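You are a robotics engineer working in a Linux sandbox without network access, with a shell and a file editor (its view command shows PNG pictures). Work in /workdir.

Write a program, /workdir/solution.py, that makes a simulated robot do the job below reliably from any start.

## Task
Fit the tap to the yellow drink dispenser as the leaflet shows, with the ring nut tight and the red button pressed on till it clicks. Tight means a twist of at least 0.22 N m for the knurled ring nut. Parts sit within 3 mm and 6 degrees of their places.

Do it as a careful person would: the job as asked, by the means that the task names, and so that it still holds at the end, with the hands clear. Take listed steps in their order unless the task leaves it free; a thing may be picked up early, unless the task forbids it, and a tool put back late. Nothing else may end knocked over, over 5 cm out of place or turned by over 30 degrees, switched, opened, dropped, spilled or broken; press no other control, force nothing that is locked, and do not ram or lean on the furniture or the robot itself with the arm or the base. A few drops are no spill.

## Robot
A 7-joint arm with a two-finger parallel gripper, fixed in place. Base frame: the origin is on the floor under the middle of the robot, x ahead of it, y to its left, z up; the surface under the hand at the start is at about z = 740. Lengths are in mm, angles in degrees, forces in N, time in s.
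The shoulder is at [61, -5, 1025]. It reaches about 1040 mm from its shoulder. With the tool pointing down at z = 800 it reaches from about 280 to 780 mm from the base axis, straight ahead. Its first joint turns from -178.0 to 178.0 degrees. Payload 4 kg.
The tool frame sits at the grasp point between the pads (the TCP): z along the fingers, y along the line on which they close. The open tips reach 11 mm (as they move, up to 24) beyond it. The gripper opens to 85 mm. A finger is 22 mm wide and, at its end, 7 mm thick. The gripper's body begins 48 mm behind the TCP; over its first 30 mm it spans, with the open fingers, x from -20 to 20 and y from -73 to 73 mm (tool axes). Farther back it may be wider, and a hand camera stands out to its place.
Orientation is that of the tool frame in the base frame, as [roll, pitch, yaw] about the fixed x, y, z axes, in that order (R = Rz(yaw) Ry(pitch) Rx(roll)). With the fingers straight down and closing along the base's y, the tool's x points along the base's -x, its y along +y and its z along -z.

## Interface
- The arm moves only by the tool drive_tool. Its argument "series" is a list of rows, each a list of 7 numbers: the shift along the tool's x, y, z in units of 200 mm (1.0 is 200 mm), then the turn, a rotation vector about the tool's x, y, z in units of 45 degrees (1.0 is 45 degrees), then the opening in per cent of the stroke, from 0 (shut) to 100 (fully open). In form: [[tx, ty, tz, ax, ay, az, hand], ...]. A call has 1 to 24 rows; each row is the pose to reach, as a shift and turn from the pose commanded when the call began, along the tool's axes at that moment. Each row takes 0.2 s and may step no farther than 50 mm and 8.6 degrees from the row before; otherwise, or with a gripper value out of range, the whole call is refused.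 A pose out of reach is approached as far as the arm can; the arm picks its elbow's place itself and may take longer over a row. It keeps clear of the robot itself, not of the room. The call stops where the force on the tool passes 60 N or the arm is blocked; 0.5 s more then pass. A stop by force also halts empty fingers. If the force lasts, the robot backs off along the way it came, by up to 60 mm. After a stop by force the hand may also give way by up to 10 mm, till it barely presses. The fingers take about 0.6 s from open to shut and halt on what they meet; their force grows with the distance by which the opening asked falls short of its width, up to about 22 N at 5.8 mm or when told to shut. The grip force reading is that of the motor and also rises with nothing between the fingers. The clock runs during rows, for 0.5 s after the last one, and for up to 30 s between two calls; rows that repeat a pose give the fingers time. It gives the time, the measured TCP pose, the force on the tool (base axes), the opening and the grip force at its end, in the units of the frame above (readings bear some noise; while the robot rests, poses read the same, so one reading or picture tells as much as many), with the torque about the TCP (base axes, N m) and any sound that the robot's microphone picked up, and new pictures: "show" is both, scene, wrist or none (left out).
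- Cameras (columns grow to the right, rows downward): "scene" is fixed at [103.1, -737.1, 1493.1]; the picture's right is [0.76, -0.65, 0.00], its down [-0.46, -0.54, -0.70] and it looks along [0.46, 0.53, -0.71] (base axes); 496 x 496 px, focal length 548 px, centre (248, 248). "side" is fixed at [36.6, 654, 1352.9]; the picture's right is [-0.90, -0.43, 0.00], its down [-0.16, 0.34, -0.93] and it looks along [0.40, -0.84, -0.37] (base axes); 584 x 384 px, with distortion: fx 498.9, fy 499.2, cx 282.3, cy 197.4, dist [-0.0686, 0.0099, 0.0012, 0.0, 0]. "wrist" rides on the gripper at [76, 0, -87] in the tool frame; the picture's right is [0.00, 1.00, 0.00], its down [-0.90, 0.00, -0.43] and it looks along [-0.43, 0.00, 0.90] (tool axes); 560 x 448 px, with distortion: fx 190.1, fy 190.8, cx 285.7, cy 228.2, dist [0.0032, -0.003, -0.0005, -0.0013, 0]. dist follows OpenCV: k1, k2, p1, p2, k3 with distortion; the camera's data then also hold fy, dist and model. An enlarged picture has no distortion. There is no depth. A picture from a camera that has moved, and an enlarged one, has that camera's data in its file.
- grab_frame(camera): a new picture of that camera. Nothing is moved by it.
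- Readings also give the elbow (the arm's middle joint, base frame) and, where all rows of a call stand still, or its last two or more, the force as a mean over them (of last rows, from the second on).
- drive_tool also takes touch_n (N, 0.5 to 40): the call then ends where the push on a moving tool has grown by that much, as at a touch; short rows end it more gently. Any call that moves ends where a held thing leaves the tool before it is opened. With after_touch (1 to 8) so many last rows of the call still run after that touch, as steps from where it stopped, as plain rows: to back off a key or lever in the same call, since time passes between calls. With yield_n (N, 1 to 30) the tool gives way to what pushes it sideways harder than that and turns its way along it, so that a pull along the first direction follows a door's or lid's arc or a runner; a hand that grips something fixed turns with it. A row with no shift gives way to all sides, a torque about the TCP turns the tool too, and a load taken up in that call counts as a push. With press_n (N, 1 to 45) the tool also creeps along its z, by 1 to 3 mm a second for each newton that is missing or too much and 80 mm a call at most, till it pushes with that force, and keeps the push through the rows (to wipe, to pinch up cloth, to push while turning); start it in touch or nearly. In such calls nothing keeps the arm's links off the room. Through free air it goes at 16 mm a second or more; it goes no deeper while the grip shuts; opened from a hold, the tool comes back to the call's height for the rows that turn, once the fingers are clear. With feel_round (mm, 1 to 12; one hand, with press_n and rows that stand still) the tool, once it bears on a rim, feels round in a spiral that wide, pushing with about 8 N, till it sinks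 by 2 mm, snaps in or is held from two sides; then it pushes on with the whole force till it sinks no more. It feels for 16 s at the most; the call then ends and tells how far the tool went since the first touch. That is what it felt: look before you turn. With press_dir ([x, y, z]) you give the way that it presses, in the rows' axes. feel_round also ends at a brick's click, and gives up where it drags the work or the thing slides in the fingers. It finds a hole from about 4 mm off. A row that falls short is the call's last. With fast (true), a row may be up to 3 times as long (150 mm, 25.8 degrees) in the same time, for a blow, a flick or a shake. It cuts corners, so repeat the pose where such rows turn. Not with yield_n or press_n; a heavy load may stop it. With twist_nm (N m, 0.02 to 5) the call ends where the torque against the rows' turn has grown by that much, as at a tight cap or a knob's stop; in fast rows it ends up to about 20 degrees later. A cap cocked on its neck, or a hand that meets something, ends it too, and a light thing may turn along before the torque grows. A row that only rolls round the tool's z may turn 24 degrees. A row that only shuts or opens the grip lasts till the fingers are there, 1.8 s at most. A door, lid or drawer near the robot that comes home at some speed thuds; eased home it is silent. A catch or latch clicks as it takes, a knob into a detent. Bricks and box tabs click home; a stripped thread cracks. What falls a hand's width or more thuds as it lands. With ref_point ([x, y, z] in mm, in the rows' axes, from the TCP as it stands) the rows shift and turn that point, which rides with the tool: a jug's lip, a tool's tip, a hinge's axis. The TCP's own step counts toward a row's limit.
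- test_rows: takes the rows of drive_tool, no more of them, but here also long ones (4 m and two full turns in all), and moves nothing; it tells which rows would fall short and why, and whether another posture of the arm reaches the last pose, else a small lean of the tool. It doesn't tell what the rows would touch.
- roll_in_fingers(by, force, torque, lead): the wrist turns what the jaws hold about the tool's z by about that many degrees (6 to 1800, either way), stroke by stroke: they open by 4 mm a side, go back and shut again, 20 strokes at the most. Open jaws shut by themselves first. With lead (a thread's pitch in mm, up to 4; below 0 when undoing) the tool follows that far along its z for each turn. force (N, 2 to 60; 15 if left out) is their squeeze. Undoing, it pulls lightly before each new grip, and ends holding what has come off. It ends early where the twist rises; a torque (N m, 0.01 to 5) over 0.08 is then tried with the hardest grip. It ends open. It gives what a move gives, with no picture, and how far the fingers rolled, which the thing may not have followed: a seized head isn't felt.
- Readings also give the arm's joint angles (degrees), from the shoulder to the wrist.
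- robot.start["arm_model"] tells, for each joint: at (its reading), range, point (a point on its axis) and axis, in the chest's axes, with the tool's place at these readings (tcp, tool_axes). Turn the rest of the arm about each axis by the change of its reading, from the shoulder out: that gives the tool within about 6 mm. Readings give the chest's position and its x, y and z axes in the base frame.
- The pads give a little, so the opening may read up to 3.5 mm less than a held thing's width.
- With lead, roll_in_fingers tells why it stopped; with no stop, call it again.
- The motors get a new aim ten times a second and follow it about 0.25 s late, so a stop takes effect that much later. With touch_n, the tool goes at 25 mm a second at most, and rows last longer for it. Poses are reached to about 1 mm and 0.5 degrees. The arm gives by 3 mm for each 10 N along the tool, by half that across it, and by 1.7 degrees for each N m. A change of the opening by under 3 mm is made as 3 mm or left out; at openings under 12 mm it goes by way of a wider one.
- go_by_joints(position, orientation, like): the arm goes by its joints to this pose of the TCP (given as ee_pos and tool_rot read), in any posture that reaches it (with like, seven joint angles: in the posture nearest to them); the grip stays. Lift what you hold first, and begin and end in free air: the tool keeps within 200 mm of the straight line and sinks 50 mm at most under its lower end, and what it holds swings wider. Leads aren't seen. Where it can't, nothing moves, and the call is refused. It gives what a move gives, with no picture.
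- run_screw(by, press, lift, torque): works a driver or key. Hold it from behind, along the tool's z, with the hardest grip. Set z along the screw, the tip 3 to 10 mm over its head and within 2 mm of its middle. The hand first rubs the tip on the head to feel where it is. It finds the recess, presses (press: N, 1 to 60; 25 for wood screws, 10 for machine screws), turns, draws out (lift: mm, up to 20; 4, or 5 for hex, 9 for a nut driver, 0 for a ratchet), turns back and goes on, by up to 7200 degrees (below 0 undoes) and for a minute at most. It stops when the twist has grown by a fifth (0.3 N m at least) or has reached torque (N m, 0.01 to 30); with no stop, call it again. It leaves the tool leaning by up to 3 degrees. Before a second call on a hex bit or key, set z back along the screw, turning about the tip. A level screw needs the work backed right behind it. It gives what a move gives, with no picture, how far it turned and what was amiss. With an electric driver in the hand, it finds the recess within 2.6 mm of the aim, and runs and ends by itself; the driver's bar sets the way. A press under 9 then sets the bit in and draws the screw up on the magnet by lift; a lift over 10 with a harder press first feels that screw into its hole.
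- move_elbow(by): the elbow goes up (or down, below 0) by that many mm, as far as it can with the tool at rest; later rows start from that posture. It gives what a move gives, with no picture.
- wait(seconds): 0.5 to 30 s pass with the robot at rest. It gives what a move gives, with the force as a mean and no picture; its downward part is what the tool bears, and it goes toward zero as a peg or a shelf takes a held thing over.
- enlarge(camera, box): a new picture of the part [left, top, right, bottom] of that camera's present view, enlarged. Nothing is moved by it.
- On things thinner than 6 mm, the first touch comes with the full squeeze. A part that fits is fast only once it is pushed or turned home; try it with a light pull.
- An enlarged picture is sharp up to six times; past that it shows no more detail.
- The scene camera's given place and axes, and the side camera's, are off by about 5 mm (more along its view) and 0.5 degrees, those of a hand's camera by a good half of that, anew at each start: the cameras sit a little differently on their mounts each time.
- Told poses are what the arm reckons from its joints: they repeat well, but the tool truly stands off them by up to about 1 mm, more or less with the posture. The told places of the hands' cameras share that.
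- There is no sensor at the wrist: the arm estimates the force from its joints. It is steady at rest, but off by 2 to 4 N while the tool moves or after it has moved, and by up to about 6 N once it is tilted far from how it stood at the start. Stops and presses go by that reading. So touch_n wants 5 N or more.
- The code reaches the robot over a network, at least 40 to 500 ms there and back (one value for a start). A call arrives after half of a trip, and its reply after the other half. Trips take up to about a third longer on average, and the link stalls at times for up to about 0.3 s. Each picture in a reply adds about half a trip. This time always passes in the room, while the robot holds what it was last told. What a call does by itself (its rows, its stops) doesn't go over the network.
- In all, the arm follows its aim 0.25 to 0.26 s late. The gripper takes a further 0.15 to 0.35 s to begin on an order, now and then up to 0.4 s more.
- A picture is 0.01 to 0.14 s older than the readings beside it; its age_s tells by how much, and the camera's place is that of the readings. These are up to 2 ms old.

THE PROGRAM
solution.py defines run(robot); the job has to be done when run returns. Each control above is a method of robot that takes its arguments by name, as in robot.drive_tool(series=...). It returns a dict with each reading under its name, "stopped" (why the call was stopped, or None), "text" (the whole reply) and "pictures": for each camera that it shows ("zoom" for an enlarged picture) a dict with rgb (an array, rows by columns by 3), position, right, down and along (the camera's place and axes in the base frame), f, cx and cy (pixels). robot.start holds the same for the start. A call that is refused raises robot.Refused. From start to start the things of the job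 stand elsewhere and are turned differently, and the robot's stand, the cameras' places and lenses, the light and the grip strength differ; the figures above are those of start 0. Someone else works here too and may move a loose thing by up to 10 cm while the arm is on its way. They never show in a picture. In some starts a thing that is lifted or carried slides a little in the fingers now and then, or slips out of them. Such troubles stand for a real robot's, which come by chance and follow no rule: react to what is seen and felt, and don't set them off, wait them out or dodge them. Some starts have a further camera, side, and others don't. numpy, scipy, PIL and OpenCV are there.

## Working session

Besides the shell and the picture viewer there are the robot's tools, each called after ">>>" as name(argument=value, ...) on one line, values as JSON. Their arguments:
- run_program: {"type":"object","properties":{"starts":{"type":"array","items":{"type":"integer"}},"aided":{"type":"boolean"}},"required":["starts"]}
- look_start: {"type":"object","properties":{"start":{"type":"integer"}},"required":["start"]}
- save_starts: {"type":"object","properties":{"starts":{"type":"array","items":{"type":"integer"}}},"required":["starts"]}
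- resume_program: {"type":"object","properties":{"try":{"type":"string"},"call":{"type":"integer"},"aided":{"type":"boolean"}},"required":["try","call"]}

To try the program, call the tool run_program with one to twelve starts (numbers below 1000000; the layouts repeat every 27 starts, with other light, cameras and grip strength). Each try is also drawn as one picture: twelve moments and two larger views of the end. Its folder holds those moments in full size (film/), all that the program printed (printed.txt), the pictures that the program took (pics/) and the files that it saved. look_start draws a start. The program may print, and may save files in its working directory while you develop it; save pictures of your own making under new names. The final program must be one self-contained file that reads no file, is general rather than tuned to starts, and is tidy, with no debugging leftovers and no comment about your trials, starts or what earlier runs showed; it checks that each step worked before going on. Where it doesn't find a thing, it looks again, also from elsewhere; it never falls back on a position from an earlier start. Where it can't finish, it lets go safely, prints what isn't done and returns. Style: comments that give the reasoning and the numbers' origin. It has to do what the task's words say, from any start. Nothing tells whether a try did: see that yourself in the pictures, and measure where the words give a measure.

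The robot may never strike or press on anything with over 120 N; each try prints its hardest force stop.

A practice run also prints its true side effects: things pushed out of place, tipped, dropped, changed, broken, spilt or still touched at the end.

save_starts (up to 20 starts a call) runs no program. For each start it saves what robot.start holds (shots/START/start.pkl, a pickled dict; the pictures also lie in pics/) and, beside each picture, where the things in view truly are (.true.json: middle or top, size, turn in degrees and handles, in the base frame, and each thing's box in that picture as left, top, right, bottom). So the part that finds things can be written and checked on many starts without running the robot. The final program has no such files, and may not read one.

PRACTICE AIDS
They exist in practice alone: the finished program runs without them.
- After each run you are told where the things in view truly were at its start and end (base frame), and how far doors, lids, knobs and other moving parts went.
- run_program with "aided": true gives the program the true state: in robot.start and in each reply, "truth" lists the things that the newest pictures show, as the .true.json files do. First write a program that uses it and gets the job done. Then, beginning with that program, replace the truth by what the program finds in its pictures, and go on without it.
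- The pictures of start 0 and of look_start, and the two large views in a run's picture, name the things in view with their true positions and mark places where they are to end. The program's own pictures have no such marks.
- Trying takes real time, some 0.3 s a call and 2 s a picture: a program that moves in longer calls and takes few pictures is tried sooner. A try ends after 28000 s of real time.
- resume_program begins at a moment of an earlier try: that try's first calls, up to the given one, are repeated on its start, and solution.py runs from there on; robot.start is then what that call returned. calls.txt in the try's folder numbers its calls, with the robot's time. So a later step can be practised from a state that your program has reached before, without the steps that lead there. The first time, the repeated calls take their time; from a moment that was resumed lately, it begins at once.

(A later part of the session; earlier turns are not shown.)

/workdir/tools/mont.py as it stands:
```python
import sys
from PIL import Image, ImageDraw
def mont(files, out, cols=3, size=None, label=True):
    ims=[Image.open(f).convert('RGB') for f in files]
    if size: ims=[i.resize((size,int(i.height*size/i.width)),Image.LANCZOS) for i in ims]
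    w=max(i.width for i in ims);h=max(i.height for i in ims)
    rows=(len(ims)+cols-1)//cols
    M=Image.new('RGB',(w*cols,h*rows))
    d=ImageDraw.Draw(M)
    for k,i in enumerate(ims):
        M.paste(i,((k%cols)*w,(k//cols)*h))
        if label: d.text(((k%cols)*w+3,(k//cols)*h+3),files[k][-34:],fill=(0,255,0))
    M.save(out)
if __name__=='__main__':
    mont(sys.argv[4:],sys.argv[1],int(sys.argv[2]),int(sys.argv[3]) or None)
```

>>> run_program(starts=[0,6], aided=true)

```text
start 0: the program ran to its end; ended at 81 s after 45 calls; force stops 0; side effects: none; picture: runs/013_start0/film.png
truly, at the start (base frame, mm): drink dispenser middle [531.0, -186.0, 840.0], turned -47.0 degrees; tap seal middle [434.0, -384.0, 752.0], turned 113.0 degrees; tap spout middle [493.0, -424.0, 758.0], turned -90.0 degrees; valve stem middle [438.0, -569.0, 760.0], turned -109.0 degrees; knurled ring nut middle [496.0, -561.0, 747.0], turned 153.0 degrees; tap button middle [555.0, -402.0, 759.0], turned -90.0 degrees
truly, at the end (base frame, mm): drink dispenser middle [531.0, -186.0, 840.0], turned -47.0 degrees; tap seal middle [434.0, -384.0, 752.0], turned 113.0 degrees; tap spout middle [493.0, -424.0, 758.0], turned -90.0 degrees; valve stem middle [438.0, -569.0, 760.0], turned -109.0 degrees; knurled ring nut middle [496.0, -561.0, 747.0], turned 153.0 degrees; tap button middle [555.0, -402.0, 759.0], turned -90.0 degrees; tap parts board middle [495.0, -440.0, 752.0], turned -90.0 degrees; dispenser leaflet middle [819.0, -319.0, 873.0], turned -97.0 degrees
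[0.5, 2.6, -1.5] Tz -0.04 w 60.0 0.1 j7 -106.9
  > measure_stub #27
  < measure_stub True [ 587.26 -247.33  940.07] -47.3 
  < calibrate None [ 587.26 -247.33  940.07] -47.3 [-2.19  1.45  0.59  0.26  0.01  0.25]
  > survey #27
      #28 drive 19 55.0 [540.6, -225.2, 1040.2] [179.9, -0.1, -25.0] F [0.4, 1.7, -0.3] Tz 0.02 w 60.0 0.0 j7 2.5
      #30 drive 6 58.8 [639.6, -272.1, 1039.3] [179.9, -0.1, -25.0] F [-0.6, 1.8, 0.1] Tz 0.08 w 60.0 0.1 j7 1.7
    fit 10 stem 0.35 [ 735.71 -300.67  740.07] tilt 0.0 yaw 0.0
    fit 10 stem 0.36 [ 735.13 -300.53  748.07] tilt 0.0 yaw 0.0
    fit 10 button 0.61 [ 559.06 -397.33  740.07] tilt 0.0 yaw 0.0
    fit 10 button 0.61 [ 562.17 -395.49  748.07] tilt 0.0 yaw 0.0
      #32 drive 7 63.0 [541.6, -420.6, 1040.0] [-179.9, 0.0, -41.1] F [-0.1, 1.4, -0.3] Tz 0.11 w 60.0 0.1 j7 2.1
    fit 11 nut 0.87 [ 494.99 -559.21  740.07] tilt 0.0 yaw 0.0
    fit 11 nut 0.83 [ 496.97 -557.41  748.07] tilt 0.0 yaw 0.0
    fit 11 nut 0.42 [ 496.62 -554.08  740.07] tilt 0.0 yaw 0.0
    fit 11 nut 0.44 [ 498.89 -552.31  748.07] tilt 0.0 yaw 0.0
    fit 11 stem 0.73 [ 555.1  -401.27  740.07] tilt 0.0 yaw 0.0
    fit 11 stem 0.75 [ 556.19 -403.04  748.07] tilt 0.0 yaw 0.0
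    fit 11 stem 0.38 [ 553.44 -477.88  740.07] tilt 0.0 yaw 0.0
    fit 11 stem 0.48 [ 557.61 -477.92  748.07] tilt 0.0 yaw 0.0
      #34 drive 6 66.7 [433.1, -376.4, 1040.1] [-179.8, -0.1, -45.4] F [0.8, 1.0, -0.7] Tz -0.06 w 60.0 0.3 j7 3.6
    fit 12 seal 0.94 [ 431.75 -381.34  740.07] tilt 0.0 yaw 0.0
    fit 12 seal 0.96 [ 432.87 -382.27  748.07] tilt 0.0 yaw 0.0
    fit 12 spout 0.88 [ 491.9  -407.96  740.07] tilt 0.0 yaw -90.3
    fit 12 spout 0.93 [ 491.77 -408.15  748.07] tilt 0.0 yaw -90.3
button [ 562.17 -395.49  748.07] 0.0
ring nut [ 494.99 -559.21  740.07] 0.0
valve stem [ 556.19 -403.04  748.07] 0.0
seal [ 432.87 -382.27  748.07] 0.0
spout [ 491.77 -408.15  748.07] -90.3
      #36 drive 6 70.6 [530.5, -370.1, 1039.9] [179.8, 0.1, -38.5] F [-0.3, 1.6, 0.8] Tz 0.03 w 60.0 0.1 j7 2.3
      #38 drive 7 73.3 [453.5, -505.6, 1039.2] [180.0, 0.3, -51.9] F [0.9, 2.0, -0.9] Tz 0.09 w 60.0 0.0 j7 2.6
      #40 drive 7 75.9 [526.1, -377.4, 1039.9] [179.8, -0.2, -39.1] F [0.0, 1.4, -0.6] Tz 0.1 w 60.0 0.0 j7 2.6
      #42 drive 6 78.4 [405.1, -353.6, 1040.2] [-179.8, -0.1, -45.6] F [1.0, 1.6, -1.3] Tz -0.06 w 60.0 0.1 j7 4.0
      #44 drive 5 80.7 [462.8, -380.8, 1039.7] [179.7, 0.1, -43.4] F [0.1, 3.3, -2.6] Tz 0.01 w 60.0 0.0 j7 3.4
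END real 29 s, 45 calls, 18 looks

start 6: the program ran to its end; ended at 20 s after 12 calls; force stops 0; side effects: none; picture: runs/013_start6/film.png
truly, at the start (base frame, mm): drink dispenser middle [526.0, -170.0, 840.0], turned -128.0 degrees; tap seal middle [394.0, -383.0, 752.0], turned -88.0 degrees; tap spout middle [455.0, -403.0, 758.0], turned -88.0 degrees; valve stem middle [419.0, -547.0, 760.0], turned -129.0 degrees; knurled ring nut middle [489.0, -552.0, 747.0], turned 100.0 degrees; tap button middle [514.0, -414.0, 759.0], turned 77.0 degrees
truly, at the end (base frame, mm): drink dispenser middle [452.0, -117.0, 840.0], turned -130.0 degrees; tap seal middle [394.0, -383.0, 752.0], turned -88.0 degrees; tap spout middle [455.0, -403.0, 758.0], turned -88.0 degrees; valve stem middle [419.0, -547.0, 760.0], turned -129.0 degrees; knurled ring nut middle [489.0, -552.0, 747.0], turned 100.0 degrees; tap button middle [514.0, -414.0, 759.0], turned 77.0 degrees; tap parts board middle [458.0, -419.0, 752.0], turned -88.0 degrees; dispenser leaflet middle [818.0, -219.0, 873.0], turned -86.0 degrees; brown mailer front wall middle [405.0, -185.0, 521.0], turned to 0.0 degrees (shut 90.0, open 0.0); brown mailer right front ear middle [406.0, -301.0, 521.0], turned to -0.0 degrees (shut 90.0, open 0.0)
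truly, parts that move: brown mailer front wall turns from 90 (shut) to 0 (open) degrees: 0 at the start, 0 to 0 on the way, 0 at the end; brown mailer right front ear turns from 90 (shut) to 0 (open) degrees: -0 at the start, -0 to -0 on the way, -0 at the end
  > find_dispenser #0
      #2 drive 3 1.4 [429.4, -36.9, 1120.2] [-179.9, 0.1, -179.9] F [0.3, 0.5, -0.9] Tz 0.01 w 85.3 0.0 j7 -135.3
      #3 go_by 0 9.2 [524.9, -120.1, 1119.8] [180.0, 0.2, -14.4] F [-0.1, 0.6, -0.4] Tz 0.21 w 85.3 0.1 j7 4.4
      #5 drive 2 10.3 [511.4, -141.1, 1120.5] [180.0, -0.1, -17.6] F [-1.3, 0.9, -0.3] Tz 0.06 w 85.3 0.0 j7 4.3
  > measure_stub #7
    fit 2 stub 0.72 [ 471.94 -236.27  940.  ] tilt 0.0 yaw -130.0
  < measure_stub True [ 471.94 -236.27  940.  ] -128.8 
  < find_dispenser None [ 471.94 -236.27  940.  ] -128.8 
  > calibrate #7
      #8 drive 2 13.4 [511.6, -140.8, 1120.2] [180.0, 0.0, -17.5] F [-1.4, 0.8, -0.2] Tz 0.07 w 0.0 30.4 j7 4.3
      #9 drive 5 15.0 [472.1, -236.7, 985.1] [180.0, 0.0, -29.7] F [-0.4, -0.7, 1.0] Tz -0.04 w 0.0 30.4 j7 8.4
      #10 drive 2 16.0 [472.3, -236.5, 985.2] [180.0, 0.0, -29.7] F [-0.4, -0.6, 1.0] Tz -0.05 w 0.0 30.2 j7 8.4
      #11 drive 2 17.0 [472.3, -236.4, 985.2] [180.0, 0.0, -30.2] F [-0.2, 0.0, -0.1] Tz -0.07 w 0.0 30.1 j7 7.9
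      #12 drive 14 20.4 [472.0, -236.0, 948.3] [180.0, 0.0, -30.2] F [-0.5, -0.1, 0.2] Tz 0.1 w 0.0 29.8 j7 8.6
Traceback (most recent call last):
  File "solution.py", line 773, in run
    try: _run(r)
         ~~~~^^^
  File "solution.py", line 702, in run
    b.find_dispenser(); b.calibrate()
                        ~~~~~~~~~~~^^
  File "solution.py", line 762, in g
    try: r = f(self, *a, **k)
             ~^^^^^^^^^^^^^^^
  File "solution.py", line 621, in calibrate
    raise Trouble('the stub is not where it was seen')
<run_path>.Trouble: the stub is not where it was seen

END real 6 s, 12 calls, 3 looks
```

View /workdir/runs/013_start0/fits0.jpg

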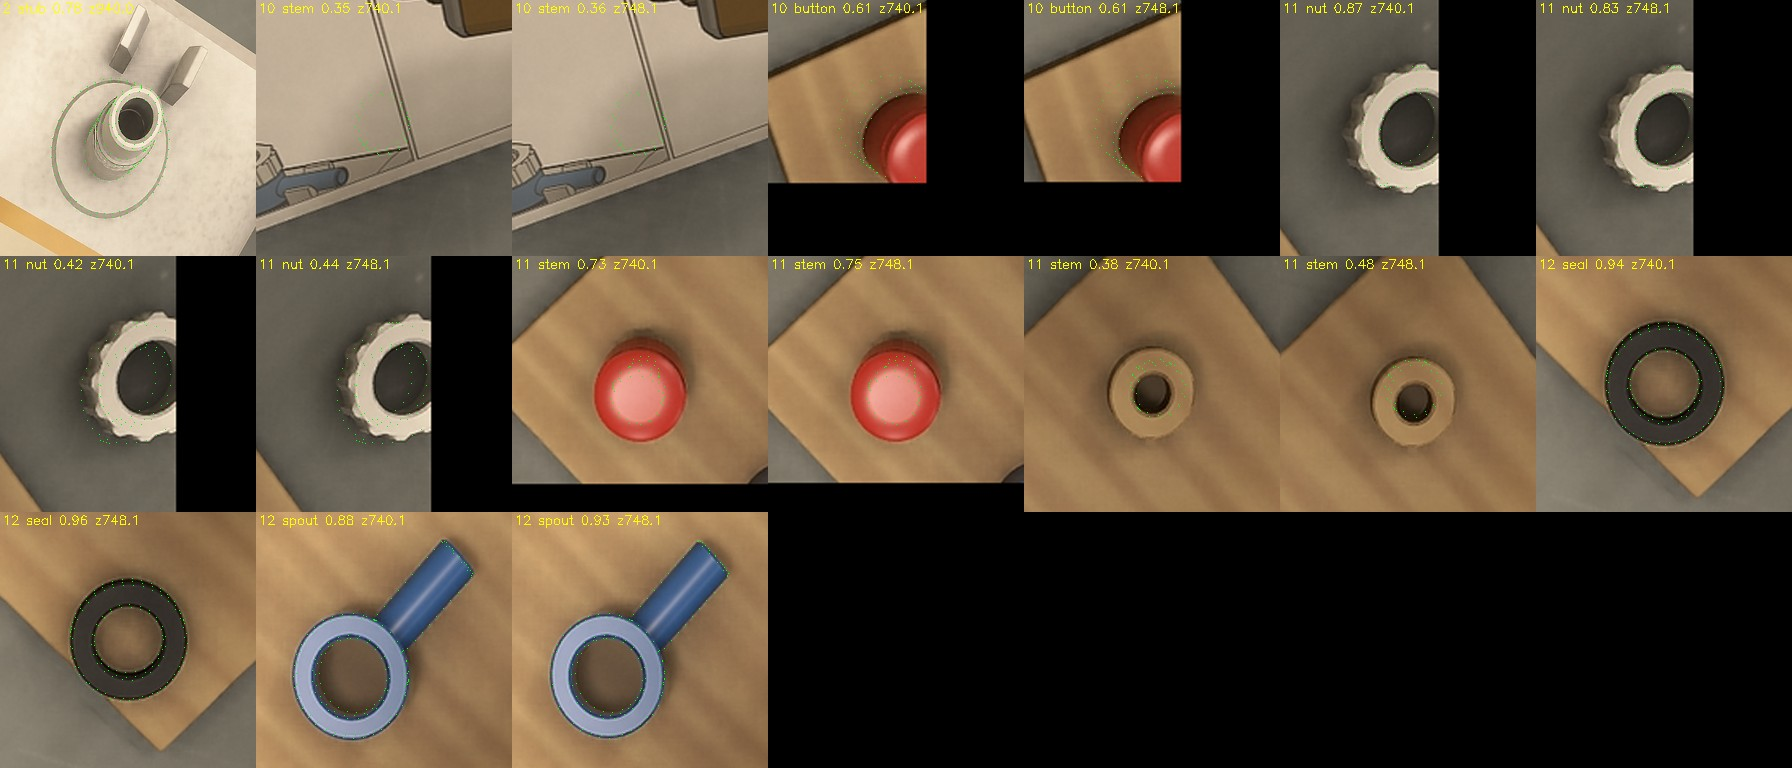

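```bash
cd /workdir; ls runs/013_start0/pics | grep png; python tools/mont.py /tmp/m.png 4 450 $(ls runs/013_start0/pics/*zoom.png | head -13)
```

```text
000_scene.png
000_side.png
000_wrist.png
001_scene.png
005_zoom.png
007_zoom.png
008_zoom.png
021_zoom.png
024_zoom.png
026_zoom.png
029_zoom.png
031_zoom.png
034_zoom.png
037_zoom.png
039_zoom.png
042_zoom.png
044_zoom.png
047_zoom.png
049_zoom.png
052_zoom.png
054_zoom.png
056_zoom.png
```

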